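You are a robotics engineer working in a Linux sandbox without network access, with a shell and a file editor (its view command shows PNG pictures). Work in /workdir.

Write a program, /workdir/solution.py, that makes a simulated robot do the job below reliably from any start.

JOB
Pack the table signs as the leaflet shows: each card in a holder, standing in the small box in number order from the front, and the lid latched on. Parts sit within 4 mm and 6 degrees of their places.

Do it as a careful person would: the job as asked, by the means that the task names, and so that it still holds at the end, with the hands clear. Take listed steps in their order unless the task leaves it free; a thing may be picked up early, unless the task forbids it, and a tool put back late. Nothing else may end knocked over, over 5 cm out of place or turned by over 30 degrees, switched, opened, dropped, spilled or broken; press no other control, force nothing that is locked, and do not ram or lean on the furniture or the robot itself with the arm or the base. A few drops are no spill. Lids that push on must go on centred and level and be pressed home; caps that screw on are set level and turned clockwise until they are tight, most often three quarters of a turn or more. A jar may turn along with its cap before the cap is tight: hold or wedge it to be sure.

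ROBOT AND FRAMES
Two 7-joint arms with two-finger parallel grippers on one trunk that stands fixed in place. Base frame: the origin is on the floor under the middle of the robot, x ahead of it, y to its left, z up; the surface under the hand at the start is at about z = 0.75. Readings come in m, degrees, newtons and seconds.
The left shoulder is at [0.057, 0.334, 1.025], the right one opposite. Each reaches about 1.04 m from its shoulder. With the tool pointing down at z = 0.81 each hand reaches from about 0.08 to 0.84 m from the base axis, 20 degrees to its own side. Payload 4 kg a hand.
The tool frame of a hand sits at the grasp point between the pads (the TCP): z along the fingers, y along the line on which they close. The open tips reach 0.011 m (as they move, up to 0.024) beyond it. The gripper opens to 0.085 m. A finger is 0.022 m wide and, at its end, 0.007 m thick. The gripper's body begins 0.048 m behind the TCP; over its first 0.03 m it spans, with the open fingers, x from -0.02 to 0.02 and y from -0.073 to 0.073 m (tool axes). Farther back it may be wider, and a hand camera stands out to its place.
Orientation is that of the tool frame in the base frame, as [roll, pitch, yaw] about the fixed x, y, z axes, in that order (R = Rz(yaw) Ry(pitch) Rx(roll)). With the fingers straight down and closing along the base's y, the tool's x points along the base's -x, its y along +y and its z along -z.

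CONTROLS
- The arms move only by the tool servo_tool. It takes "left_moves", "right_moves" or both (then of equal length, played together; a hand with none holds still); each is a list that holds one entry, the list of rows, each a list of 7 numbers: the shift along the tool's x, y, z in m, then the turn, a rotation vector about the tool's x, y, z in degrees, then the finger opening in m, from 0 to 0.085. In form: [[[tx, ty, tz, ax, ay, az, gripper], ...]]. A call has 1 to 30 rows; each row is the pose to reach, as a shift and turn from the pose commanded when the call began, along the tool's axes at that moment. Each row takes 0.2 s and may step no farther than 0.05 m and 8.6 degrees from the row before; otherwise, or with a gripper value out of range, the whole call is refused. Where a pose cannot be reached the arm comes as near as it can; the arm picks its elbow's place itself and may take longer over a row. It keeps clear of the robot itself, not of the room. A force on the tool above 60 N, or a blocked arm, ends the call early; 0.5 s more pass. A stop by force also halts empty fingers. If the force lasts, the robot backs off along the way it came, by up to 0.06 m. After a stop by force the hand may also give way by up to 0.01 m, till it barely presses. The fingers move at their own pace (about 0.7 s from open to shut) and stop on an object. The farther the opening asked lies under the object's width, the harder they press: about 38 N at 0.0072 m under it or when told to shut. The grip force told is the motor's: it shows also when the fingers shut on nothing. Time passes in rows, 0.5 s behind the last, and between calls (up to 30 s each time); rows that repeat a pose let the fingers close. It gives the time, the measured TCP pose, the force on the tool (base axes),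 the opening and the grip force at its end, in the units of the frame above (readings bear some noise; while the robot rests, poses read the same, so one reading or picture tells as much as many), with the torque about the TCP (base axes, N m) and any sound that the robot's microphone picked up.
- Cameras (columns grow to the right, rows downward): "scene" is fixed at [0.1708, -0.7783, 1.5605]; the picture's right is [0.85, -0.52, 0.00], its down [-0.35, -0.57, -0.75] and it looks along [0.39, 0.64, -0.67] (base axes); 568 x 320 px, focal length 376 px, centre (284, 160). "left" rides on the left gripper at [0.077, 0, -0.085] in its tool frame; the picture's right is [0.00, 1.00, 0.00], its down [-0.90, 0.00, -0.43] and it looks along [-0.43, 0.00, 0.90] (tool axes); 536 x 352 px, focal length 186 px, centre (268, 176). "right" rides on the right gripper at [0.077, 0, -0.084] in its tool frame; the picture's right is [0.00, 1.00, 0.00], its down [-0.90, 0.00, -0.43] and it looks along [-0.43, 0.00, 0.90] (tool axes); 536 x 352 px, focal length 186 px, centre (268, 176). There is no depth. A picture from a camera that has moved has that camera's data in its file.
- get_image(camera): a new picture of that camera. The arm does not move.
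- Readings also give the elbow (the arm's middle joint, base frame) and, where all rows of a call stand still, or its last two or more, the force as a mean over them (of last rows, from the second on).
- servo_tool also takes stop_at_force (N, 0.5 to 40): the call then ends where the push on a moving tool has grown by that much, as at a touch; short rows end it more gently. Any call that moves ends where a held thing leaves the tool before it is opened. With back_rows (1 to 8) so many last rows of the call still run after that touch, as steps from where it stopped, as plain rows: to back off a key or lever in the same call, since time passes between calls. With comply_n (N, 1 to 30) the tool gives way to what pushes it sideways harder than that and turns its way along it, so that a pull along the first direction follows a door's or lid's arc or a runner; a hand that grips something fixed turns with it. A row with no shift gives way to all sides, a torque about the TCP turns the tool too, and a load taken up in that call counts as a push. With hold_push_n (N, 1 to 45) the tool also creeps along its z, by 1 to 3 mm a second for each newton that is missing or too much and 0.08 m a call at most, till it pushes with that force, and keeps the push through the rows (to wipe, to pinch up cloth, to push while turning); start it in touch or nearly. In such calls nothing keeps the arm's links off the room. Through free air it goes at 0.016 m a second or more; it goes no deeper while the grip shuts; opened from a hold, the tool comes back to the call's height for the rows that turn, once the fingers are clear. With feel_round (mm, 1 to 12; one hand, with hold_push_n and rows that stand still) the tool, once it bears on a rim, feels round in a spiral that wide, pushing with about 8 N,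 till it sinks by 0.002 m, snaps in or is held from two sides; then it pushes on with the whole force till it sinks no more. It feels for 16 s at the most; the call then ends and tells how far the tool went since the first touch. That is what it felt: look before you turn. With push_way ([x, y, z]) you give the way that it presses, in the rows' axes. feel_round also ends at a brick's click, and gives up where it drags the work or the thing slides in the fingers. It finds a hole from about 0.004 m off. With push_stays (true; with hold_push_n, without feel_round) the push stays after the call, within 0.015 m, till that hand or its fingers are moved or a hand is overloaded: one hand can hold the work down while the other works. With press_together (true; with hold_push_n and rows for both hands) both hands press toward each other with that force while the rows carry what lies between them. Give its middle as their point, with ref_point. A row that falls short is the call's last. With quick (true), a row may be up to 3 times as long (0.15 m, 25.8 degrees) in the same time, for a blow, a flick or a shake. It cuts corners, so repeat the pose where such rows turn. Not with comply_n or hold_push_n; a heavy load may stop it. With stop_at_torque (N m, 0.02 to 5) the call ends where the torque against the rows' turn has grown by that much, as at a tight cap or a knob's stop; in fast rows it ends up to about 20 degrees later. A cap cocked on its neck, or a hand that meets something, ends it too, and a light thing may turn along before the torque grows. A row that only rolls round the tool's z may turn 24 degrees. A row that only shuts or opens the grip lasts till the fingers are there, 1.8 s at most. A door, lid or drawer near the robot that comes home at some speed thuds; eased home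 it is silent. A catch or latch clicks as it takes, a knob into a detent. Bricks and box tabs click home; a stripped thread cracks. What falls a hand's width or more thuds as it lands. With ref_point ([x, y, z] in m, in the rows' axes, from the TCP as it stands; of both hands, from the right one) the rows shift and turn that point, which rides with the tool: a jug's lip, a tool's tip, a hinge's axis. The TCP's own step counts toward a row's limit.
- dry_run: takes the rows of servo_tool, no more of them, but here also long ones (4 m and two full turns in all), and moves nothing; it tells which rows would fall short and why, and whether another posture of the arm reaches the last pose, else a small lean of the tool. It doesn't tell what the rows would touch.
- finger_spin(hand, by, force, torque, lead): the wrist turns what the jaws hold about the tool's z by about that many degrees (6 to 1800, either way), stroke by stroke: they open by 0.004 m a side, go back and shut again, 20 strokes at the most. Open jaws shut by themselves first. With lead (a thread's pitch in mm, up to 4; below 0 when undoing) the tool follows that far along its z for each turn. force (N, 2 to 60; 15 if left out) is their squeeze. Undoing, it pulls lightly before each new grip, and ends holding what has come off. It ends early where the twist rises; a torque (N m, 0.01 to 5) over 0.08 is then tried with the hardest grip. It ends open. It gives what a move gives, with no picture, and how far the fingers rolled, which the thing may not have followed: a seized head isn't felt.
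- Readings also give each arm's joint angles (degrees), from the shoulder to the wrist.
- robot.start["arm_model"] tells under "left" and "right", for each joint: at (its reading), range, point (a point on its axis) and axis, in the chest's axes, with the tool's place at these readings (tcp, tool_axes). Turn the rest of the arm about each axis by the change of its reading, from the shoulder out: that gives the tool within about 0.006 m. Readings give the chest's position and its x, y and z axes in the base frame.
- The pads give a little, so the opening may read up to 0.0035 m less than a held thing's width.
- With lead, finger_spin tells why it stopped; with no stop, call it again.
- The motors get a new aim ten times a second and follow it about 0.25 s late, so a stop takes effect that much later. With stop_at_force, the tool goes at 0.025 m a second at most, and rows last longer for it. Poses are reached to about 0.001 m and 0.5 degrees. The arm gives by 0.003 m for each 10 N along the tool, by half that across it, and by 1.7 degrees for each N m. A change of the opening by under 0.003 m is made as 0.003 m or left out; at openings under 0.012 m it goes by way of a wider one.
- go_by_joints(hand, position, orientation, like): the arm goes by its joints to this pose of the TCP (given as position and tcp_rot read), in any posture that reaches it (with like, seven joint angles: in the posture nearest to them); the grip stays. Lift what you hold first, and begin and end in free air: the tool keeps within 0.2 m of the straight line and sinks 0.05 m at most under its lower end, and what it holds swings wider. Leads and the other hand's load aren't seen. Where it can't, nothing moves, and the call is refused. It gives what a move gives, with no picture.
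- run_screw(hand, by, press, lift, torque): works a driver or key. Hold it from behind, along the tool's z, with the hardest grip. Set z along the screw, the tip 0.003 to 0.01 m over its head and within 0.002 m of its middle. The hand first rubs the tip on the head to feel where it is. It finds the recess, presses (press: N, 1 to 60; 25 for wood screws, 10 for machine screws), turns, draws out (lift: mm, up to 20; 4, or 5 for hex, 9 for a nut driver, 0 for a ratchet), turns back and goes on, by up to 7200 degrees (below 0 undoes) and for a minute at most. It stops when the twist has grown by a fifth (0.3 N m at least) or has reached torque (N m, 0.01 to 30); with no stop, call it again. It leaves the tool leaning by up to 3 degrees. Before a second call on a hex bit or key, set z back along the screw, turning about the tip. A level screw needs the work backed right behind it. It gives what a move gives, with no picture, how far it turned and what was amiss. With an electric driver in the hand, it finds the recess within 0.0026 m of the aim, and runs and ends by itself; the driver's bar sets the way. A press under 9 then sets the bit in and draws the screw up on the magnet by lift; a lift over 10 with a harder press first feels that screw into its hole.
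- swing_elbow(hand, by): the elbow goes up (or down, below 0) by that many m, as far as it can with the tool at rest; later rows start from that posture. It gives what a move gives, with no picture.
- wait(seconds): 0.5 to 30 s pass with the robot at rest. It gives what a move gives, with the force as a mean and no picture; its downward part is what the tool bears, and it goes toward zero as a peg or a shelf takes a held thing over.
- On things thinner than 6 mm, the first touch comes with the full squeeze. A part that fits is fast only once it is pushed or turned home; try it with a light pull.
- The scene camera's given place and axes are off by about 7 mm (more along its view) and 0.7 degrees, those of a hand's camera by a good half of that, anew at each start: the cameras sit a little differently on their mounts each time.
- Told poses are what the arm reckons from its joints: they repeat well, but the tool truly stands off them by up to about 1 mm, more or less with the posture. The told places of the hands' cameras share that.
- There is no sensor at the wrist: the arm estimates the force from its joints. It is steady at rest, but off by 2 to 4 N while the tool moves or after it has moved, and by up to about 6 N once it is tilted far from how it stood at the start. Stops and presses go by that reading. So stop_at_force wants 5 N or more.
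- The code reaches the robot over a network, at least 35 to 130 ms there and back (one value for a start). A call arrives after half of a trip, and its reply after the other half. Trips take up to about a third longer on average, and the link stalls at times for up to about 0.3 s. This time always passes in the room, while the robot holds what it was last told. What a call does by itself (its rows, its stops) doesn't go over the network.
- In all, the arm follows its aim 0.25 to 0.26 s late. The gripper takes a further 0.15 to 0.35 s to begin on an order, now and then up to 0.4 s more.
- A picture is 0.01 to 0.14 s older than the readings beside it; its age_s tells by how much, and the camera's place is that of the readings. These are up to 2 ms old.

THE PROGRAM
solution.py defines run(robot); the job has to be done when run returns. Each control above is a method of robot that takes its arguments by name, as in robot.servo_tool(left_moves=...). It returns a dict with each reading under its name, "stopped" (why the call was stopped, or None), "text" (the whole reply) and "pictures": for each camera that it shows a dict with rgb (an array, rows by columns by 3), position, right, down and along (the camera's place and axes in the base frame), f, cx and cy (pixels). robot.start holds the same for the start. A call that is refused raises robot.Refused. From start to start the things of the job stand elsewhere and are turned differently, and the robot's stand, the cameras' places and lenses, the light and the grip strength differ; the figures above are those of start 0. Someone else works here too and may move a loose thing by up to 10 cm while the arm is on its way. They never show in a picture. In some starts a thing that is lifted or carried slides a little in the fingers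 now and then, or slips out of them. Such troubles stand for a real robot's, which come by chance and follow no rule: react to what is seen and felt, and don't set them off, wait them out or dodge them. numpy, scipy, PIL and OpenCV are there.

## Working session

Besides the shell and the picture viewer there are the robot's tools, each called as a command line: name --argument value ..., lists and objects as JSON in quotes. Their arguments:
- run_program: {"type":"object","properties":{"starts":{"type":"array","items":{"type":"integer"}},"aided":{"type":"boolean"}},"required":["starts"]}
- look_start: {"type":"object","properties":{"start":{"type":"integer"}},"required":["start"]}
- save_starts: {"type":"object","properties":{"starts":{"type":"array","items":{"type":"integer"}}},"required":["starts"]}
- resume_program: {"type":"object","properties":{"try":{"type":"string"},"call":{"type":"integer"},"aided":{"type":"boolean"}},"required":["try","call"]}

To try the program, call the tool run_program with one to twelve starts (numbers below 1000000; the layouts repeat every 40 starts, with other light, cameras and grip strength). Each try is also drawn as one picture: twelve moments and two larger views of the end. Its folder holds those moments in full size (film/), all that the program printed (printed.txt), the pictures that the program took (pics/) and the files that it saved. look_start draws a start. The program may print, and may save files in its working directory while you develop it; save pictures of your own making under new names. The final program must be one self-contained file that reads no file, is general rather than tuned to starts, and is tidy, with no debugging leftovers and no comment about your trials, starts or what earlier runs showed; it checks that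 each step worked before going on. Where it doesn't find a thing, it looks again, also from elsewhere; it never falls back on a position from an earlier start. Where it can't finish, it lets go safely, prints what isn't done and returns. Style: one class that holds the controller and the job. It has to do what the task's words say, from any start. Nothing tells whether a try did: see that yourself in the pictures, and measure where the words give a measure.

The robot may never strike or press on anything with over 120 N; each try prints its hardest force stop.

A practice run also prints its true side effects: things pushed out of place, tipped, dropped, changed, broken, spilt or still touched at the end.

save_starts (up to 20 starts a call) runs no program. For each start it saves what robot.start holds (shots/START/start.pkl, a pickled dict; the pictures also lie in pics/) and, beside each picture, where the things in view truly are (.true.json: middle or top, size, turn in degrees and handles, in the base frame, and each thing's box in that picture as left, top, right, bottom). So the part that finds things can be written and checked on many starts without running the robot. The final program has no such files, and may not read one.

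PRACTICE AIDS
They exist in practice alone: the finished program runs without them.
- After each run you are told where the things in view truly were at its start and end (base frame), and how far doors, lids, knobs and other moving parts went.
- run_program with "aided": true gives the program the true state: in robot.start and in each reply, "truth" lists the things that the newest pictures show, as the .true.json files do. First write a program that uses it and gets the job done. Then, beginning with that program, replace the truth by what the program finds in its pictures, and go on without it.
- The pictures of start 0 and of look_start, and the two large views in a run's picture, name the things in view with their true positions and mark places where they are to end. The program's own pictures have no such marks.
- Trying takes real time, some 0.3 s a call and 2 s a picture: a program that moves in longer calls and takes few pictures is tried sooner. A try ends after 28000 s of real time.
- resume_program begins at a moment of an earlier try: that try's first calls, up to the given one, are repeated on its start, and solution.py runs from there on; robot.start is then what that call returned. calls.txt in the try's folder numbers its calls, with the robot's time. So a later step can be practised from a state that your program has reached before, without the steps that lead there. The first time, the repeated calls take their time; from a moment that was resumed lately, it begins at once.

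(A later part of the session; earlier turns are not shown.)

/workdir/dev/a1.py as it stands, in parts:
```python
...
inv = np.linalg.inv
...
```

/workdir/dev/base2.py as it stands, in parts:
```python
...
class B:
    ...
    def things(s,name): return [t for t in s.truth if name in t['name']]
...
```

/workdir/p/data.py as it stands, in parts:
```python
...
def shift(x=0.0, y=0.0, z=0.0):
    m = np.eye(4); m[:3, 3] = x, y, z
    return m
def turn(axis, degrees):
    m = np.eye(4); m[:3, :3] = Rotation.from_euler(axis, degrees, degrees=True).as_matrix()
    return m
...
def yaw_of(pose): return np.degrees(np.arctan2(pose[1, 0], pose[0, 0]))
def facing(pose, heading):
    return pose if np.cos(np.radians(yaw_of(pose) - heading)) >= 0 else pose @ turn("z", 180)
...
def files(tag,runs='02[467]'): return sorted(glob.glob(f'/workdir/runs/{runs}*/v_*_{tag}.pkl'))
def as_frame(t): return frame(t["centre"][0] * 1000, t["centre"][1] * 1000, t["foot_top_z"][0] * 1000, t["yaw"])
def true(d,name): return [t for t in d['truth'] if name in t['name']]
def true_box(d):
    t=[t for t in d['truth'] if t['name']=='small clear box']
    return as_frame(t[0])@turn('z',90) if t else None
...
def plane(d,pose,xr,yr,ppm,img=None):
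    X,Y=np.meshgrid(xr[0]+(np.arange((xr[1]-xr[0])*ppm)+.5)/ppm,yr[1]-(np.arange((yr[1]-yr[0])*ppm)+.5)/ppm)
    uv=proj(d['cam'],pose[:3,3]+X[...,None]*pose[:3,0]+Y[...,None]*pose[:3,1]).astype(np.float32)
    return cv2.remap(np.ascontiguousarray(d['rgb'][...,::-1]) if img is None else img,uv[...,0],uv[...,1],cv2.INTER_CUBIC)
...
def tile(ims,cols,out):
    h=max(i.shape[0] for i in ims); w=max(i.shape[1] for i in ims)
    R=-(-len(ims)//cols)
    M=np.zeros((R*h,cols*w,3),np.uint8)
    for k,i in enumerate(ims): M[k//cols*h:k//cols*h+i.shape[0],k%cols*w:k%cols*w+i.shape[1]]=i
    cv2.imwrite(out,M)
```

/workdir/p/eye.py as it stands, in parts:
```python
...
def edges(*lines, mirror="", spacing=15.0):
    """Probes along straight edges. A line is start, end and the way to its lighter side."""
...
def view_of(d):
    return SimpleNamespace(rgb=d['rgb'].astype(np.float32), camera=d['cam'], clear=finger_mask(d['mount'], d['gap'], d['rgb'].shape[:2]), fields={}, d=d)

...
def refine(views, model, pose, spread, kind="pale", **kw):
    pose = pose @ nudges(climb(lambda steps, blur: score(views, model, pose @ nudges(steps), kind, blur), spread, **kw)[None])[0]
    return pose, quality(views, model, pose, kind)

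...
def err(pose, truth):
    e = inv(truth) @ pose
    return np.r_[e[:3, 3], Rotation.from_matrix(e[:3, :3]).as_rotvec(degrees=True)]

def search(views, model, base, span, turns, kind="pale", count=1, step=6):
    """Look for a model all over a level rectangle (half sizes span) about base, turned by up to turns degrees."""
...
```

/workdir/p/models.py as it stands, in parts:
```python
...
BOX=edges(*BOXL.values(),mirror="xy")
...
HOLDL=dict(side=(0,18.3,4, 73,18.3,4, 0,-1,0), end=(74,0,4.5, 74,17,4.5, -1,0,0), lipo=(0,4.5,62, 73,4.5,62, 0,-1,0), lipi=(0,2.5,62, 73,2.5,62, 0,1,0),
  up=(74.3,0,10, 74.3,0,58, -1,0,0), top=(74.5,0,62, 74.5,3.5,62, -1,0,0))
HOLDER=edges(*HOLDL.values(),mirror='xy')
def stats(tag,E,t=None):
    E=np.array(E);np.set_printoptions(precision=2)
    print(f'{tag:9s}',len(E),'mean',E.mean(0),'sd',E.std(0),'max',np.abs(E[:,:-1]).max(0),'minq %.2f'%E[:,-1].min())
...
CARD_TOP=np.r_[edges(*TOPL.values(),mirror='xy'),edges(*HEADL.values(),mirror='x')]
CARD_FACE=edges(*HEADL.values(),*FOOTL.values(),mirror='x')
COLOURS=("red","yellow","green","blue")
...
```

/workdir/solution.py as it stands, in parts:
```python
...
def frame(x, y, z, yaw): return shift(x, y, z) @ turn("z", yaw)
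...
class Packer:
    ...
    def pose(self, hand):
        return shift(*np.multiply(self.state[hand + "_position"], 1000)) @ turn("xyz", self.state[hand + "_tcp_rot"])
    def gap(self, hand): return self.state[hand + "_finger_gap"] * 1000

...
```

View /workdir/start0/pics/000_scene.png

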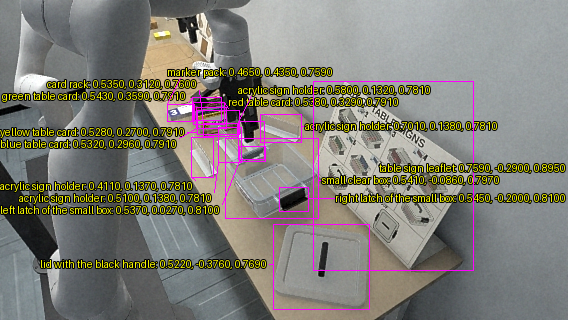

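```bash
cd /workdir; cat dev/x7.py dev/x2.py mont.py up.py; ls runs | tail -30; ls runs/027_start44 | head -120 | tr '\n' ' '; cat p/t21.py | head -40
```

```text
class X(Packer):
    def note(self, reply):
        self.told = {k: 9 for k in self.truth}
        return super().note(reply)
    def flat(self, name, header):
        t = next(t for k, t in self.truth.items() if name in k)
        yaw = t["yaw"] + 90
        if np.cos(np.radians(yaw - header)) < 0: yaw += 180
        return frame(t["centre"][0] * 1000, t["centre"][1] * 1000, 750, yaw + 180)
    def stroke(self, hand, card, press, opening, goals, force):
        self.travel(hand, shift(z=60) @ card @ press, opening=opening)
        self.move(hand, shift(z=8) @ card @ press, step=20)
        self.move(hand, shift(z=-12) @ card @ press, step=4, stop_at_force=6)
        print("touch", self.pose(hand)[2, 3], self.gap(hand))
        self.play({hand: [self.aim[hand]] * 3}, loaded=True, hold_push_n=force)
        self.aim[hand] = self.pose(hand)
        held = inv(self.aim[hand]) @ card
        self.move(hand, *[g @ inv(held) for g in goals], step=14, loaded=True, hold_push_n=force)
        z, f = self.pose(hand)[2, 3], self.state[hand + "_force"]
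        self.aim[hand] = self.pose(hand)
        self.move(hand, shift(z=20) @ self.aim[hand], step=15)
        self.travel(hand, shift(*goals[-1][:2, 3], 900) @ tool(0, 20), opening=85)
        self.look(hand, "flat")
        new = self.flat("green table", yaw_of(goals[-1]) + 180)
        print(opening, force, "asked", goals[-1][:2, 3], round(yaw_of(goals[-1])), "got", new[:2, 3], round(yaw_of(new)), "z", round(z, 1), f)
        return new
    def run(self):
        hand, name, XE = "left", "green table", 345
        self.home(hand)
        self.travel(hand, shift(500, 50, 950) @ tool(0, 20), opening=85)
        self.look(hand, "flat")
        card = self.flat(name, -90)
        card = self.stroke(hand, card, shift(10) @ tool(-90) @ shift(z=-24), 0, [frame(560, 30, 750, yaw_of(card))], 10)
        card = self.stroke(hand, card, tool() @ shift(z=-11), 85, [frame(440, 50, 750, yaw_of(card) - 25)], 12)
        card = self.stroke(hand, card, shift(0, -15) @ tool(-90) @ shift(z=-24), 0, [frame(XE + 40, 125, 750, yaw_of(card))], 10)
        card = self.stroke(hand, card, shift(0, -15) @ tool(-90) @ shift(z=-24), 0, [frame(XE + 16, 125, 750, yaw_of(card))], 10)
        delta = yaw_of(card)
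        card = card @ shift(35, 0, 1) @ turn("z", -90) @ turn("x", 90)
        grip = pinch(42, delta + 52, -46)
        g = card @ grip
        print("tool z", g[:3, 2], "stretch", np.linalg.norm(self.stretch(hand, g)), "tip", g @ (0, 0, 24, 1))
        upright = shift(520, 230, 940) @ tool(-90, 55)
        self.move(hand, upright, opening=24)
        self.move(hand, shift(-20, 40, 150) @ g @ shift(z=-50), g @ shift(z=-50))
        print(np.round(self.state[hand + "_joint angles"]), self.state[hand + "_elbow"])
        self.look(hand, "edgenear")
        print(self.move(hand, g, step=10, stop_at_force=8), (inv(g) @ self.pose(hand))[:3, 3], np.round(self.state[hand + "_joint angles"]))
        self.look(hand, "edgenear")
        self.fingers(hand, 0)
        print("gap", self.gap(hand), self.state[hand + "_force"])
        self.held[hand] = name, inv(self.pose(hand)) @ card
        self.move(hand, shift(z=20) @ g, shift(0, 30, 150) @ g, upright, step=30)
        self.look(hand, "own")
        print(np.round(self.state[hand + "_joint angles"]), self.state[hand + "_elbow"], self.truth["green table card"])
        lean = delta + 52
        total = lean + 35
        spot = frame(520, 60, 930, -90) @ shift(z=35) @ turn("y", lean - total / 2) @ shift(z=-35)
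        self.move(hand, spot @ grip, step=30)
        print(attitude(self.aim[hand]), np.round(self.state[hand + "_joint angles"]))
        take = spot @ turn("z", 180) @ pinch(48, 35, -25)
        self.travel("right", take @ shift(z=-60), opening=20)
        self.look("right", "take")
        self.move("right", take, step=10, stop_at_force=8)
        self.fingers("right", 0)
        print("  handover gap", self.gap("right"), self.state["right_force"], self.state["left_force"], attitude(take), np.round(self.state["right_joint angles"]))
        self.held["right"] = name, inv(self.pose("right")) @ self.pose("left") @ self.held.pop("left")[1] @ turn("z", 180)
        self.fingers("left", 20)
        self.move("left", self.aim["left"] @ shift(z=-70), step=15)
        self.park("left")
        self.present("right")
def run(robot): X(robot).run()

class Stat(Packer):
    def note(self, reply):
        self.told = {k: 9 for k in self.truth if "rack" not in k} | {k: v for k, v in getattr(self, "told", {}).items() if isinstance(k, tuple) or "rack" in k}
        return super().note(reply)
    def aftermath(self, name):
        for hand in SIDE:
            self.held.pop(hand, None)
            self.aim[hand] = self.pose(hand)
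            self.park(hand)
        self.survey()
        ts = self.holder_truth if name == "holder" else [t for k, t in self.truth.items() if name in k]
        for t in ts:
            r = inv(self.box) @ self.as_frame(t)
            print("   AFTER", name, t["centre"], "in box frame", r[:3, 3], "yaw", t["yaw"], "tilt", t["tilt"], t["foot_top_z"])
        self.holders = [self.as_frame(t) for t in self.holder_truth if t["tilt"] < 2 and t["foot_top_z"][0] < 0.752]
        self.park("left"); self.park("right"); self.busy = "right"
    def run(self):
        for hand in SIDE:
            cv2.imwrite(f"v_000_{hand}.png", self.robot.start["pictures"][hand]["rgb"][..., ::-1])
        for hand in SIDE: self.home(hand)
        self.survey()
        self.park("left"); self.busy = "right"
        self.look_box("box")
        done = []
        for bay in (BAYS[3], BAYS[0], BAYS[1], BAYS[2]):
            for _ in range(3):
                if not self.holders: break
                try: self.holder_step(bay); done.append(bay); break
                except RuntimeError as e: print("TROUBLE", e); self.aftermath("holder")
        self.park("right")
        self.look_box("full", "left")
        for colour, bay in zip(COLOURS, BAYS):
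            for _ in range(2):
                if bay not in done or self.truth[colour + " table card"]["tilt"] > 8: break
                try: self.card_step(colour, bay); break
                except RuntimeError as e: print("TROUBLE", e); self.aftermath(colour + " table")
        for hand in SIDE: self.raise_latch(hand)
        self.park("left")
        self.look_box("prelid")
        for _ in range(2):
            try: self.lid_step(); self.shut_latches(); break
            except RuntimeError as e:
                print("TROUBLE", e); self.aftermath("lid")
                if self.truth["lid with the black handle"]["tilt"] > 3: break
        for hand in SIDE: self.park(hand)

def run(robot):
    Stat(robot).run()
import cv2,numpy as np,sys
# mont.py out cols scale files...
out,cols,s=sys.argv[1],int(sys.argv[2]),float(sys.argv[3])
ims=[]
for f in sys.argv[4:]:
    im=cv2.imread(f); im=cv2.resize(im,None,fx=s,fy=s,interpolation=cv2.INTER_CUBIC if s>1 else cv2.INTER_AREA)
    cv2.putText(im,'/'.join(f.split('/')[-3:])[-40:],(4,14),0,0.45,(0,255,255),1); ims.append(im)
h=max(i.shape[0] for i in ims); w=max(i.shape[1] for i in ims)
R=-(-len(ims)//cols)
M=np.zeros((R*h,cols*w,3),np.uint8)
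for k,i in enumerate(ims): M[k//cols*h:k//cols*h+i.shape[0],k%cols*w:k%cols*w+i.shape[1]]=i
cv2.imwrite(out,M)
import sys,cv2
# usage: up.py in out scale [x0 y0 x1 y1]
a=sys.argv
im=cv2.imread(a[1])
if len(a)>4:
    x0,y0,x1,y1=map(int,a[4:8]); im=im[y0:y1,x0:x1]
s=float(a[3])
cv2.imwrite(a[2],cv2.resize(im,None,fx=s,fy=s,interpolation=cv2.INTER_CUBIC))
020_start0
021_start0
022_start0
023_start12
024_start22
025_start22
026_start41
026_start43
026_start51
026_start54
026_start59
026_start71
027_start40
027_start42
027_start44
027_start45
027_start46
027_start47
027_start48
027_start49
027_start50
027_start52
027_start53
027_start55
028_start50
029_start0
030_start44
031_start44
032_start44
033_start44
calls.txt film film.png pics printed.txt solution.py v_000_left.png v_000_right.png v_001_survey.pkl v_001_survey.png v_002_survey.pkl v_002_survey.png v_003_box.pkl v_003_box.png v_004_holder.pkl v_004_holder.png v_005_around.pkl v_005_around.png v_006_held.pkl v_006_held.png v_007_survey.pkl v_007_survey.png v_008_survey.pkl v_008_survey.png v_009_holder.pkl v_009_holder.png v_010_around.pkl v_010_around.png v_011_held.pkl v_011_held.png v_012_over.pkl v_012_over.png v_013_low.pkl v_013_low.png v_014_placed.pkl v_014_placed.png v_015_holder.pkl v_015_holder.png v_016_around.pkl v_016_around.png v_017_held.pkl v_017_held.png v_018_survey.pkl v_018_survey.png v_019_survey.pkl v_019_survey.png v_020_holder.pkl v_020_holder.png v_021_around.pkl v_021_around.png v_022_held.pkl v_022_held.png v_023_over.pkl v_023_over.png v_024_low.pkl v_024_low.png v_025_placed.pkl v_025_placed.png v_026_holder.pkl v_026_holder.png v_027_around.pkl v_027_around.png v_028_held.pkl v_028_held.png v_029_over.pkl v_029_over.png v_030_low.pkl v_030_low.png v_031_placed.pkl v_031_placed.png v_032_holder.pkl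 v_032_holder.png v_033_around.pkl v_033_around.png v_034_held.pkl v_034_held.png v_035_over.pkl v_035_over.png v_036_low.pkl v_036_low.png v_037_placed.pkl v_037_placed.png v_038_full.pkl v_038_full.png v_039_rack.pkl v_039_rack.png v_040_near.pkl v_040_near.png v_041_own.pkl v_041_own.png v_042_card.pkl v_042_card.png v_043_own.pkl v_043_own.png v_044_cardover.pkl v_044_cardover.png v_045_cardlow.pkl v_045_cardlow.png v_046_carded.pkl v_046_carded.png v_047_rack.pkl v_047_rack.png v_048_near.pkl v_048_near.png v_049_own.pkl v_049_own.png v_050_card.pkl v_050_card.png v_051_own.pkl v_051_own.png v_052_cardover.pkl v_052_cardover.png v_053_cardlow.pkl v_053_cardlow.png v_054_carded.pkl v_054_carded.png v_055_rack.pkl v_055_rack.png v_056_near.pkl v_056_near.png from models import *
import json
for tag in 'lidover liddown lidded latchlid shut'.split():
    E=[]
    for d in map(ld,files(tag)):
        v=view_of(d);T=true_box(d)
        p,q=refine([v],BOX,T@frame(*rng.uniform(-3,3,2),0,rng.uniform(-1,1)),(8,8,3,0,0,3));E.append(np.r_[err(p,T)[[0,1,2,5]],q])
    stats(tag,E)
EDGE=edges((0,0,0, 0,300,0, 1,0,0),mirror='y',spacing=8)
FAR=edges(*[HOLDL[k] for k in ('side','end','lipo','up','top')],mirror='xy')
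fs=files('survey')
FLAT=shift(35,0,1)@turn('z',-90)@turn('x',90)
for a,b in zip(fs[::2],fs[1::2]):
    A,B=ld(a),ld(b);V=[view_of(A),view_of(B)];tr={'truth':A['truth']+B['truth']};s=A['name'][4:17]
    p,q=refine(V,EDGE,shift(450,0,750),(170,0,0,0,0,3),'bright',first=4000);s+=' edge %.0f %.1f q%.2f'%(p[0,3],yaw_of(p),q)
    F=search(V,FAR,shift(700,50,750),(350,400),90,count=4);Ts=table_holders(tr)
    s+=' '+' '.join('%.0f%s'%(q*100,'' if min([np.linalg.norm((p-T)[:2,3]) for T in Ts],default=99)<8 else 'x') for p,q in F[:6])
    for c in COLOURS:
        p,q=search(V,CARD_FACE,shift(620,100,750)@FLAT,(330,400),180,c)[0] if 0 else (None,0)
    print(s)
```

```bash
cd /workdir; R=runs/027_start40; ls $R/*.png | sed 's/.*v_//' | tr '\n' ' '; python mont.py v/m.png 4 0.8 $R/v_001* $R/v_002*.png $R/v_003*.png $R/v_004*.png $R/v_005*.png $R/v_006*.png $R/v_007*.png $R/v_008*.png $R/v_009*.png 2>/dev/null; python mont.py v/m.png 4 0.85 $(ls $R/v_00[1-9]*.png) $(ls $R/v_*_{full,rack,near,card,cardover,cardlow,carded}.png | sort | head -7)
```

```text
runs/027_start40/film.png 000_left.png 000_right.png 001_survey.png 002_survey.png 003_box.png 004_holder.png 005_around.png 006_held.png 007_over.png 008_low.png 009_placed.png 010_holder.png 011_around.png 012_held.png 013_over.png 014_low.png 015_placed.png 016_holder.png 017_around.png 018_held.png 019_over.png 020_low.png 021_placed.png 022_holder.png 023_around.png 024_held.png 025_over.png 026_low.png 027_placed.png 028_full.png 029_rack.png 030_near.png 031_own.png 032_card.png 033_own.png 034_cardover.png 035_cardlow.png 036_carded.png 037_rack.png 038_near.png 039_own.png 040_card.png 041_own.png 042_cardover.png 043_cardlow.png 044_carded.png 045_rack.png 046_near.png 047_own.png 048_card.png 049_own.png 050_cardover.png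 051_cardlow.png 052_carded.png 053_rack.png 054_near.png 055_own.png 056_card.png 057_own.png 058_cardover.png 059_cardlow.png 060_carded.png 061_latch.png 062_raised.png 063_latch.png 064_raised.png 065_prelid.png 066_lid.png 067_lidheld.png 068_lidover.png 069_liddown.png 070_lidded.png 071_latchlid.png 072_latchlid.png 073_shut.png 074_shut.png 
```

View /workdir/v/m.png

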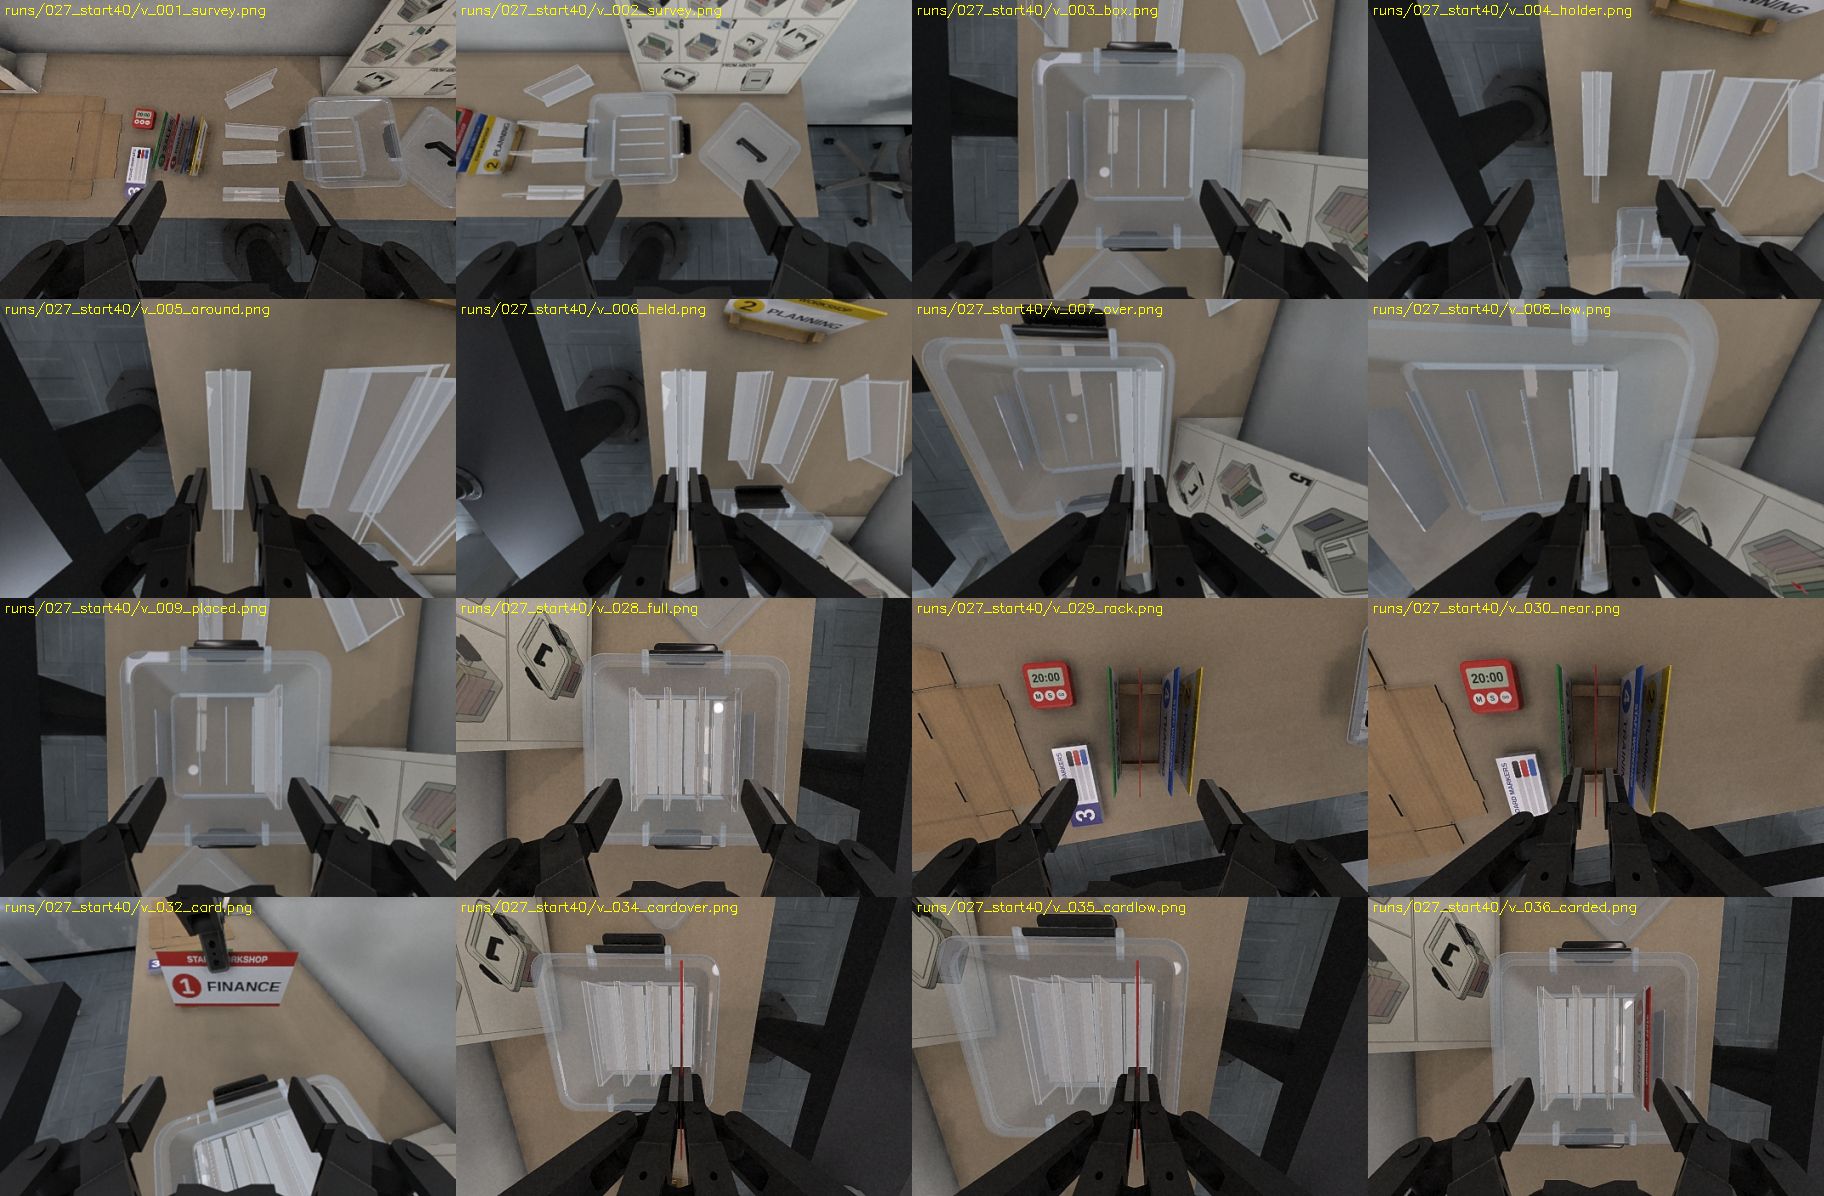

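```bash
cd /workdir/p; cat > t22.py <<'E'
from models import *
BAYS=(-61.5,-20.5,20.5,61.5)
MS=dict(all=HOLDER,lips=edges(*[HOLDL[k] for k in ('lipo','lipi')],mirror='xy'),lipup=edges(*[HOLDL[k] for k in ('lipo','lipi','up','top')],mirror='xy'),far=edges(*[HOLDL[k] for k in ('side','end','lipo','up','top')],mirror='xy'))
R={k:([],[],[]) for k in MS}
for d in map(ld,files('box','02[67]')+files('placed','02[67]')+files('full','02[67]')):
    v=view_of(d);T=true_box(d)
    B,q=refine([v],BOX,T,(10,10,4,0,0,4))
    H=[as_frame(t) for t in true(d,'holder')]
    for bay in BAYS:
        g=B@shift(bay,0,4)@turn('z',90)
        h=[x for x in H if np.linalg.norm((x-g)[:3,3])<8]
        for k,M in MS.items():
            p,q=refine([v],M,g,(4,4,0,0,0,2.5),first=300,rounds=8)
            R[k][len(h)>0].append(q)
            if h: R[k][2].append(np.r_[err(inv(B)@p,inv(T)@facing(h[0],yaw_of(g)))[[0,1,5]],q])
np.set_printoptions(precision=2)
for k,(a,b,E) in R.items(): print(k,'empty',len(a),np.percentile(a,[50,90,99,100]),'full',len(b),np.percentile(b,[0,1,10,50]));stats(k,E)
E
time python t22.py
cat > t23.py <<'E'
from models import *
FLAT=shift(35,0,1)@turn('z',-90)@turn('x',90)
for r,n in (('027_start44',61),('027_start45',50),('027_start52',50)):
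    fs=[f for f in files('survey',r)][-2:]
    A,B=map(ld,fs);V=[view_of(A),view_of(B)]
    print(r,[(t['name'][:4],t['centre'],t['yaw'],t['tilt']) for t in A['truth'] if 'table card' in t['name']])
    for c in COLOURS:
        p,q=search(V,CARD_FACE,shift(620,100,750)@FLAT,(330,400),180,c)[0]
        p2,q2=search(V,CARD_TOP,shift(620,250,756),(250,250),45,c)[0]
        print(' ',c,(p@inv(FLAT))[:3,3],round(yaw_of(p@inv(FLAT))),round(q,2),' standing',p2[:3,3],round(q2,2))
E
time python t23.py
```

```text
all empty 180 [0.12 0.18 0.23 0.24] full 220 [0.3  0.32 0.39 0.46]
all       220 mean [ 0.03 -0.06 -0.1   0.46] sd [0.78 0.47 0.38 0.05] max [4.2 1.2 1.1] minq 0.30
lips empty 180 [0.08 0.25 0.3  0.31] full 220 [0.13 0.17 0.35 0.51]
lips      220 mean [ 0.38 -0.11 -0.06  0.5 ] sd [2.57 0.59 0.43 0.12] max [5.05 3.04 2.5 ] minq 0.13
lipup empty 180 [0.09 0.2  0.23 0.26] full 220 [0.18 0.2  0.25 0.43]
lipup     220 mean [-0.45  0.1   0.01  0.42] sd [1.42 0.82 0.66 0.1 ] max [4.57 4.2  2.5 ] minq 0.18
far empty 180 [0.15 0.2  0.25 0.28] full 220 [0.29 0.29 0.35 0.5 ]
far       220 mean [ 0.01 -0.01 -0.09  0.48] sd [0.79 0.61 0.61 0.09] max [4.2  4.01 2.37] minq 0.29
027_start44 [('red ', [0.466, -0.188, 0.793], -93.0, 0), ('yell', [0.507, -0.188, 0.793], -93.0, 0), ('gree', [0.548, -0.028, 0.751], -4.0, 90), ('blue', [0.56, 0.203, 0.791], -10.0, 3)]
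  red [575.6 384.6 743.2] 170 0.19  standing [554.7 271.8 756. ] 0.14
  yellow [558.9 142.5 749.1] -100 0.15  standing [558.4 109.6 756. ] 0.11
  green [548.8 -28.8 749.9] 85 0.6  standing [525.   37.3 756. ] 0.25
  blue [585.  236.2 749.4] 80 0.19  standing [559.6 201.1 756. ] 0.42
027_start45 [('red ', [0.472, -0.133, 0.793], -88.0, 0), ('yell', [0.513, -0.132, 0.793], -88.0, 0), ('gree', [0.532, 0.046, 0.751], -15.0, 90), ('blue', [0.643, 0.338, 0.791], 9.0, 4)]
  red [627.7 503.5 751.1] -105 0.22  standing [587.2 432.5 756. ] 0.24
  yellow [645.6 362.  750.2] 100 0.17  standing [623.6 376.  756. ] 0.18
  green [531.   44.4 750.6] 75 0.7  standing [536.5  94.8 756. ] 0.23
  blue [674.8 327.8 748.3] -80 0.22  standing [641.4 332.9 756. ] 0.54
027_start52 [('red ', [0.54, -0.081, 0.793], -88.0, 0), ('yell', [0.581, -0.081, 0.793], -88.0, 0), ('gree', [0.587, 0.162, 0.751], -12.0, 90), ('blue', [0.561, 0.307, 0.791], -5.0, 3)]
  red [671.8 481.9 753.1] 175 0.25  standing [631.2 390.  756. ] 0.22
  yellow [576.  -46.9 755.1] 180 0.13  standing [524.1 202.5 756. ] 0.14
  green [587.1 162.8 747.7] 80 0.64  standing [550.5  82.4 756. ] 0.22
  blue [569.2 436.8 750. ] -95 0.31  standing [560.8 303.5 756. ] 0.51
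real	0m14.101s
user	0m23.860s
sys	0m0.399s

real	0m23.380s
user	0m23.076s
sys	0m0.476s
```

```bash
cd /workdir; mkdir -p src; cat > src/main.py <<'E'
"""Packs the four table signs into the small box in number order and latches the lid on.

Lengths are in millimetres, angles in degrees, and poses are 4 x 4 matrices in the base frame. A thing's frame lies
in the middle of its foot, z up. Things are found by fitting models of their edges to the hand cameras' pictures.
"""
from itertools import cycle, product, takewhile
from types import SimpleNamespace

import cv2
import numpy as np
from numpy.linalg import inv, norm
from scipy.spatial.transform import Rotation

SIDE = {"left": 1, "right": -1}
OTHER = {"left": "right", "right": "left"}
TABLE = 750.0
CLEAR = 925.0  # a hand travels with its TCP at least this high
OPEN = 85.0
TIP = 24.0  # how far the shut fingers reach beyond the TCP
REACH = (303.0, 722.0)  # from the shoulder to the wrist
FOCAL, CENTRE = 186.2, (267.5, 175.5)
ATTEMPTS = 7

BAYS = {"red": -61.5, "yellow": -20.5, "green": 20.5, "blue": 61.5}  # cards 1 to 4, from the front of the box
VIEWPOINTS = ((440, 200, 1080), (500, 130, 1060), (420, 300, 1100))


# Geometry


def shift(x=0.0, y=0.0, z=0.0):
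    pose = np.eye(4)
    pose[:3, 3] = x, y, z
    return pose


def turn(axes, degrees):
    pose = np.eye(4)
    pose[:3, :3] = Rotation.from_euler(axes, degrees, degrees=True).as_matrix()
    return pose


def nudges(steps):
    """Poses for rows of a shift and a rotation vector."""
    steps = np.array(steps, float)
    poses = np.tile(np.eye(4), (len(steps), 1, 1))
    poses[:, :3, 3] = steps[:, :3]
    poses[:, :3, :3] = Rotation.from_rotvec(steps[:, 3:], degrees=True).as_matrix()
    return poses


def offset(pose, reference):
    """The shift and rotation vector that lead from reference to pose."""
    step = inv(reference) @ pose
    return np.r_[step[:3, 3], Rotation.from_matrix(step[:3, :3]).as_rotvec(degrees=True)]


def apart(pose, other):
    return norm((pose - other)[:3, 3])


def yaw_of(pose):
    return np.degrees(np.arctan2(pose[1, 0], pose[0, 0]))


def level(pose, z):
    return shift(*pose[:2, 3], z) @ turn("z", yaw_of(pose))


def facing(pose, heading):
    """Of the two frames that fit a thing with two like ends, the one whose x is nearer to heading."""
    return pose if np.cos(np.radians(yaw_of(pose) - heading)) >= 0 else pose @ turn("z", 180)


def tool(heading=0.0, lean=0.0):
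    """The tool pointing down with its camera toward heading, the fingers leaning that way."""
    return turn("ZY", (heading, -lean)) @ turn("x", 180)


def pinch(height, lean, along=0.0):
    """The tool, in a thing's frame, with the shut fingertips at this height on the thing's xz plane."""
    return shift(along, 0, height) @ tool(0, lean) @ shift(z=-TIP)


def attitude(pose):
    """A tool pose as place, tilt and heading: blending these never winds the wrist the wrong way round."""
    rotation = Rotation.from_matrix(pose[:3, :3] * (1, -1, -1))
    heading = 2 * np.degrees(np.arctan2(*rotation.as_quat(canonical=True)[2:]))
    tilt = (Rotation.from_euler("z", -heading, degrees=True) * rotation).as_rotvec(degrees=True)
    return np.r_[pose[:3, 3], tilt[:2], heading]


def from_attitude(values):
    return shift(*values[:3]) @ turn("z", values[5]) @ nudges([(0, 0, 0, *values[3:5], 0)])[0] @ tool()


def stretch(hand, pose):
    """The way from the shoulder to the wrist."""
    return (pose @ (0, 0, -309.5, 1))[:3] - (60, 330 * SIDE[hand], 1025)


def reaches(hand, *poses):
    return all(REACH[0] <= norm(stretch(hand, pose)) <= REACH[1] for pose in poses)


def within_reach(hand, pose):
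    """The nearest pose at the same height that the hand reaches."""
    x, y, z = stretch(hand, pose)
    scale = np.sqrt(np.clip(x * x + y * y + z * z, REACH[0] ** 2, REACH[1] ** 2) - z * z) / np.hypot(x, y) - 1
    return shift(x * scale, y * scale) @ pose


def gripper_balls(opening):
    """Balls (middle, radius) that cover the gripper, its camera and the wrist."""
    half = opening / 2
    balls = np.array([(0, 8 + half, 13, 12), (0, 20 + half, -27, 16), (0, 36 + 0.7 * half, -45, 18),
                      (0, 50 + 0.4 * half, -62, 18), (-42, 0, -95, 23), (85, 0, -100, 24), (58, 30, -152, 26),
                      (0, 0, -120, 42), (0, 0, -180, 42), (0, 0, -240, 45), (0, 0, -310, 55)])
    return np.r_[balls, balls * (1, -1, 1, 1)]


def clearance(balls, pose, blocks):
    """The least room between balls that ride with pose and blocks (frame, half sizes)."""
    least = np.inf
    for where, size in blocks:
        relative = inv(where) @ pose
        middles = np.abs(balls[:, :3] @ relative[:3, :3].T + relative[:3, 3])
        least = min(least, (norm(np.maximum(middles - size, 0), axis=1) - balls[:, 3]).min())
    return least


HOLDER_BALLS = np.array([(x, 0, 5, 20) for x in range(-60, 61, 15)], float)


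# Vision


def edges(*lines, mirror="", spacing=15.0):
    """A model: probes (point, direction, normal) along lines given as start, end and the way to the lighter side."""
    probes = []
    for line in lines:
        start, end, light = np.reshape(line, (3, 3)).astype(float)
        count = 3 + int(norm(end - start) / spacing)
        probes += [(start + (end - start) * (k + 0.5) / count, end - start, light) for k in range(count)]
    probes = np.array(probes)
    for axis in mirror:
        probes = np.r_[probes, probes * [-1 if name == axis else 1 for name in "xyz"]]
    normals = np.cross(probes[:, 1], probes[:, 2])
    probes[:, 2] = normals / norm(normals, axis=1, keepdims=True)
    return np.dstack([probes, np.tile((1, 0, 0), (len(probes), 1))]).astype(np.float32)


FINGERS = edges(
    (9.8, -46.5, 8.7, 9.6, -43.3, 9.0, 1, 0, 0), (6.6, -42.7, 10.8, -5.3, -42.7, 10.9, 0, 1, 0),
    (-10.9, -42.6, -0.1, -11.0, -42.7, -22.9, 0, 1, 0), (6.7, -56.0, -22.7, 6.7, -55.9, -1.5, 1, -1, 0),
    (6.8, -66.2, -33.0, 6.7, -61.0, -31.1, 1, 0, 1), (12.0, -71.3, -59.5, 11.6, -74.2, -39.0, 1, -1, 0),
    (-12.0, -61.9, -41.7, -11.9, -60.7, -50.7, -1, 1, 0), (17.0, -33.9, -62.2, 16.8, -40.3, -54.7, 0, -1, -1),
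    (16.4, -31.8, -46.4, 16.6, -21.7, -58.2, 0, 1, 1), (9.7, -14.1, -48.3, 9.7, -7.5, -48.4, 0, 0, 1),
    (9.7, -5.8, -49.0, 9.7, -1.7, -50.1, 0, 0, 1), mirror="y", spacing=4)
BOX = edges(
    (104.5, 0, 93, 104.5, 78, 93, -1, 0, 0), (48, 98.3, 93, 84, 98.3, 93, 0, -1, 0),
    (102.5, 87, 93, 93.5, 96.3, 93, -1, -1, 0), (91, 0, 93, 91, 74, 93, 1, 0, 0), (0, 85, 93, 80, 85, 93, 0, 1, 0),
    (41, 90, 79, 41, 108, 79, 1, 0, 0), (48, 90, 79, 48, 108, 79, -1, 0, 0),
    (0, 79.5, 14, 63, 79.5, 14, 0, -1, 0), mirror="xy")
LID = edges(
    (102.3, 42, 14, 102.3, 86, 14, -1, 0, 0), (0, 109.3, 12.5, 80, 109.3, 12.5, 0, -1, 0),
    (99.5, 97, 13, 90, 106.5, 13, -1, -1, 0), (0, 7.8, 32, 36, 7.8, 32, 0, 1, 0),
    (41, 0, 35.5, 41, 4, 35.5, 1, 0, 0), (41, 0, 9.5, 41, 4, 9.5, 1, 0, 0), mirror="xy")
HOLDER_OUTLINE = edges(
    (0, 18.3, 4, 73, 18.3, 4, 0, -1, 0), (74, 0, 4.5, 74, 17, 4.5, -1, 0, 0), (0, 4.5, 62, 73, 4.5, 62, 0, -1, 0),
    (74.3, 0, 10, 74.3, 0, 58, -1, 0, 0), (74.5, 0, 62, 74.5, 3.5, 62, -1, 0, 0), mirror="xy")
HOLDER = np.r_[HOLDER_OUTLINE, edges((0, 2.5, 62, 73, 2.5, 62, 0, 1, 0), mirror="xy")]
CARD_HEADER = edges(
    (0, 0, 70.3, 69, 0, 70.3, 0, 0, -1), (0, 0, 56, 69, 0, 56, 0, 0, 1), (70, 0, 57, 70, 0, 69, -1, 0, 0), mirror="x")
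CARD_TOP = np.r_[CARD_HEADER, edges(
    (0, 1.1, 70, 69, 1.1, 70, 0, -1, 0), (70, 0, 70, 70, 0.5, 70, -1, 0, 0), mirror="xy")]
CARD_FACE = np.r_[CARD_HEADER, edges(
    (0, 0, 4.7, 69, 0, 4.7, 0, 0, -1), (0, 0, -0.2, 69, 0, -0.2, 0, 0, 1), (70, 0, 1, 70, 0, 4, -1, 0, 0), mirror="x")]
LATCH_CORNERS = np.array([(38.5, -3, -1.5), (38.5, 2.5, -1.5), (37.5, -13, 29), (39, -1.5, 31), (21, 13, 23)])

random = np.random.default_rng(0)


def outline(camera, corners, shape, zoom=1):
    """The picture's mask of the convex body whose corners are given for positive x and mirrored."""
    seen = (np.r_[corners, np.multiply(corners, (-1, 1, 1))] - camera[:3, 3]) @ camera[:3, :3]
    pixels = (CENTRE + FOCAL * seen[:, :2] / seen[:, 2:] + 0.5) * zoom - 0.5
    return cv2.fillConvexPoly(np.zeros(shape, np.uint8), cv2.convexHull(np.rint(pixels).astype(np.int32)), 1)


def finger_mask(mount, gap, shape):
    """1 where the camera sees past the fingers."""
    half = gap / 2
    tip = TIP - 13 * (half / 42.5) ** 2.7
    knuckle = [(11, half, tip - 38), (8, half + 23, tip - 42)]
    parts = ([(11, half, tip), (11, half + 8, tip), (8, half + 15, tip - 14)] + knuckle,
             [(12, 62 + 0.3 * half, tip - 80.5 + 0.6 * half), (17, 8 + 0.35 * half, -56)] + knuckle,
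             [(11, 0, -47), (11, 40, -47), (22, 40, -70), (22, 0, -70)])
    hidden = sum(outline(mount, np.multiply(part, (1, side, 1)), shape) for part in parts for side in (1, -1))
    return cv2.erode(np.float32(hidden == 0), np.ones((7, 7), np.uint8), borderValue=0)


def view_of(rgb, camera, clear):
    return SimpleNamespace(rgb=rgb.astype(np.float32), camera=camera, clear=clear, slopes={})


def shade(view, kind):
    """The picture as one channel in which pale plastic, anything bright or one card's colour is light."""
    light = np.log(view.rgb + 15)
    if kind == "pale":
        return light[..., 2]
    if kind == "bright":
        return light.max(2)
    lit = light[light[..., 1] > np.median(light[..., 1])]
    r, g, b = (light - np.median(lit - lit[:, 1:2], axis=0)).transpose(2, 0, 1)
    excess = {"red": r - np.maximum(g, b), "yellow": np.minimum(r, g) - b,
              "green": 2 * (g - np.maximum(r, b)), "blue": 1.5 * (b - np.maximum(r, g))}[kind]
    return 0.25 * np.maximum(excess, 0)


def slopes(view, kind, blur):
    """The gradient over its local strength, and as a third channel where it counts."""
    if (kind, blur) not in view.slopes:
        gy, gx = np.gradient(cv2.GaussianBlur(shade(view, kind), (0, 0), blur))
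        strength = 1.5 * np.sqrt(cv2.GaussianBlur(gx * gx + gy * gy, (0, 0), 2 * blur + 1) + (0.012 / blur) ** 2)
        view.slopes[kind, blur] = np.dstack([gx / strength, gy / strength, np.ones_like(gx)]) * view.clear[..., None]
    return view.slopes[kind, blur]


def responses(view, model, poses, kind, blur):
    """For each pose and probe: how well the picture shows that edge, and how far it could."""
    relative = (inv(view.camera) @ poses)[:, :3].astype(np.float32).transpose(1, 0, 2)
    point, along, normal = (relative @ model[:, k].T for k in range(3))
    depth = np.maximum(point[2], 1)
    side = np.clip(10 * (point * normal).sum(0) / norm(point, axis=0), -1, 1)
    across = point[1] * along[2] - point[2] * along[1], point[2] * along[0] - point[0] * along[2]
    slope = cv2.remap(slopes(view, kind, blur), FOCAL * point[0] / depth + CENTRE[0],
                      FOCAL * point[1] / depth + CENTRE[1], cv2.INTER_LINEAR)
    found = (slope[..., 0] * across[0] + slope[..., 1] * across[1]) * side / (np.hypot(*across) + 1e-6)
    return found, slope[..., 2] * np.abs(side)


def score(views, model, poses, kind, blur):
    parts = np.array_split(poses, len(poses) // 1000 + 1)
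    return np.concatenate([sum(responses(view, model, part, kind, blur)[0].mean(1) for view in views)
                           for part in parts])


def refine(views, model, pose, spread, kind="pale", samples=1500, rounds=12, prior=0.002):
    """The best fit within plus or minus spread (shifts and turns) of pose, and its quality from 0 to about 1."""
    steps = random.uniform(-1, 1, (samples, 6))
    steps[0] = 0
    for k in range(rounds):
        marks = score(views, model, pose @ nudges(steps * spread), kind, 1.6 if k < 2 else 0.8)
        best = steps[np.argsort(prior * (steps ** 2).sum(1) - marks)[:max(40 - 3 * k, 20)]]
        a, b, c = best[random.integers(len(best), size=(3, 250))]
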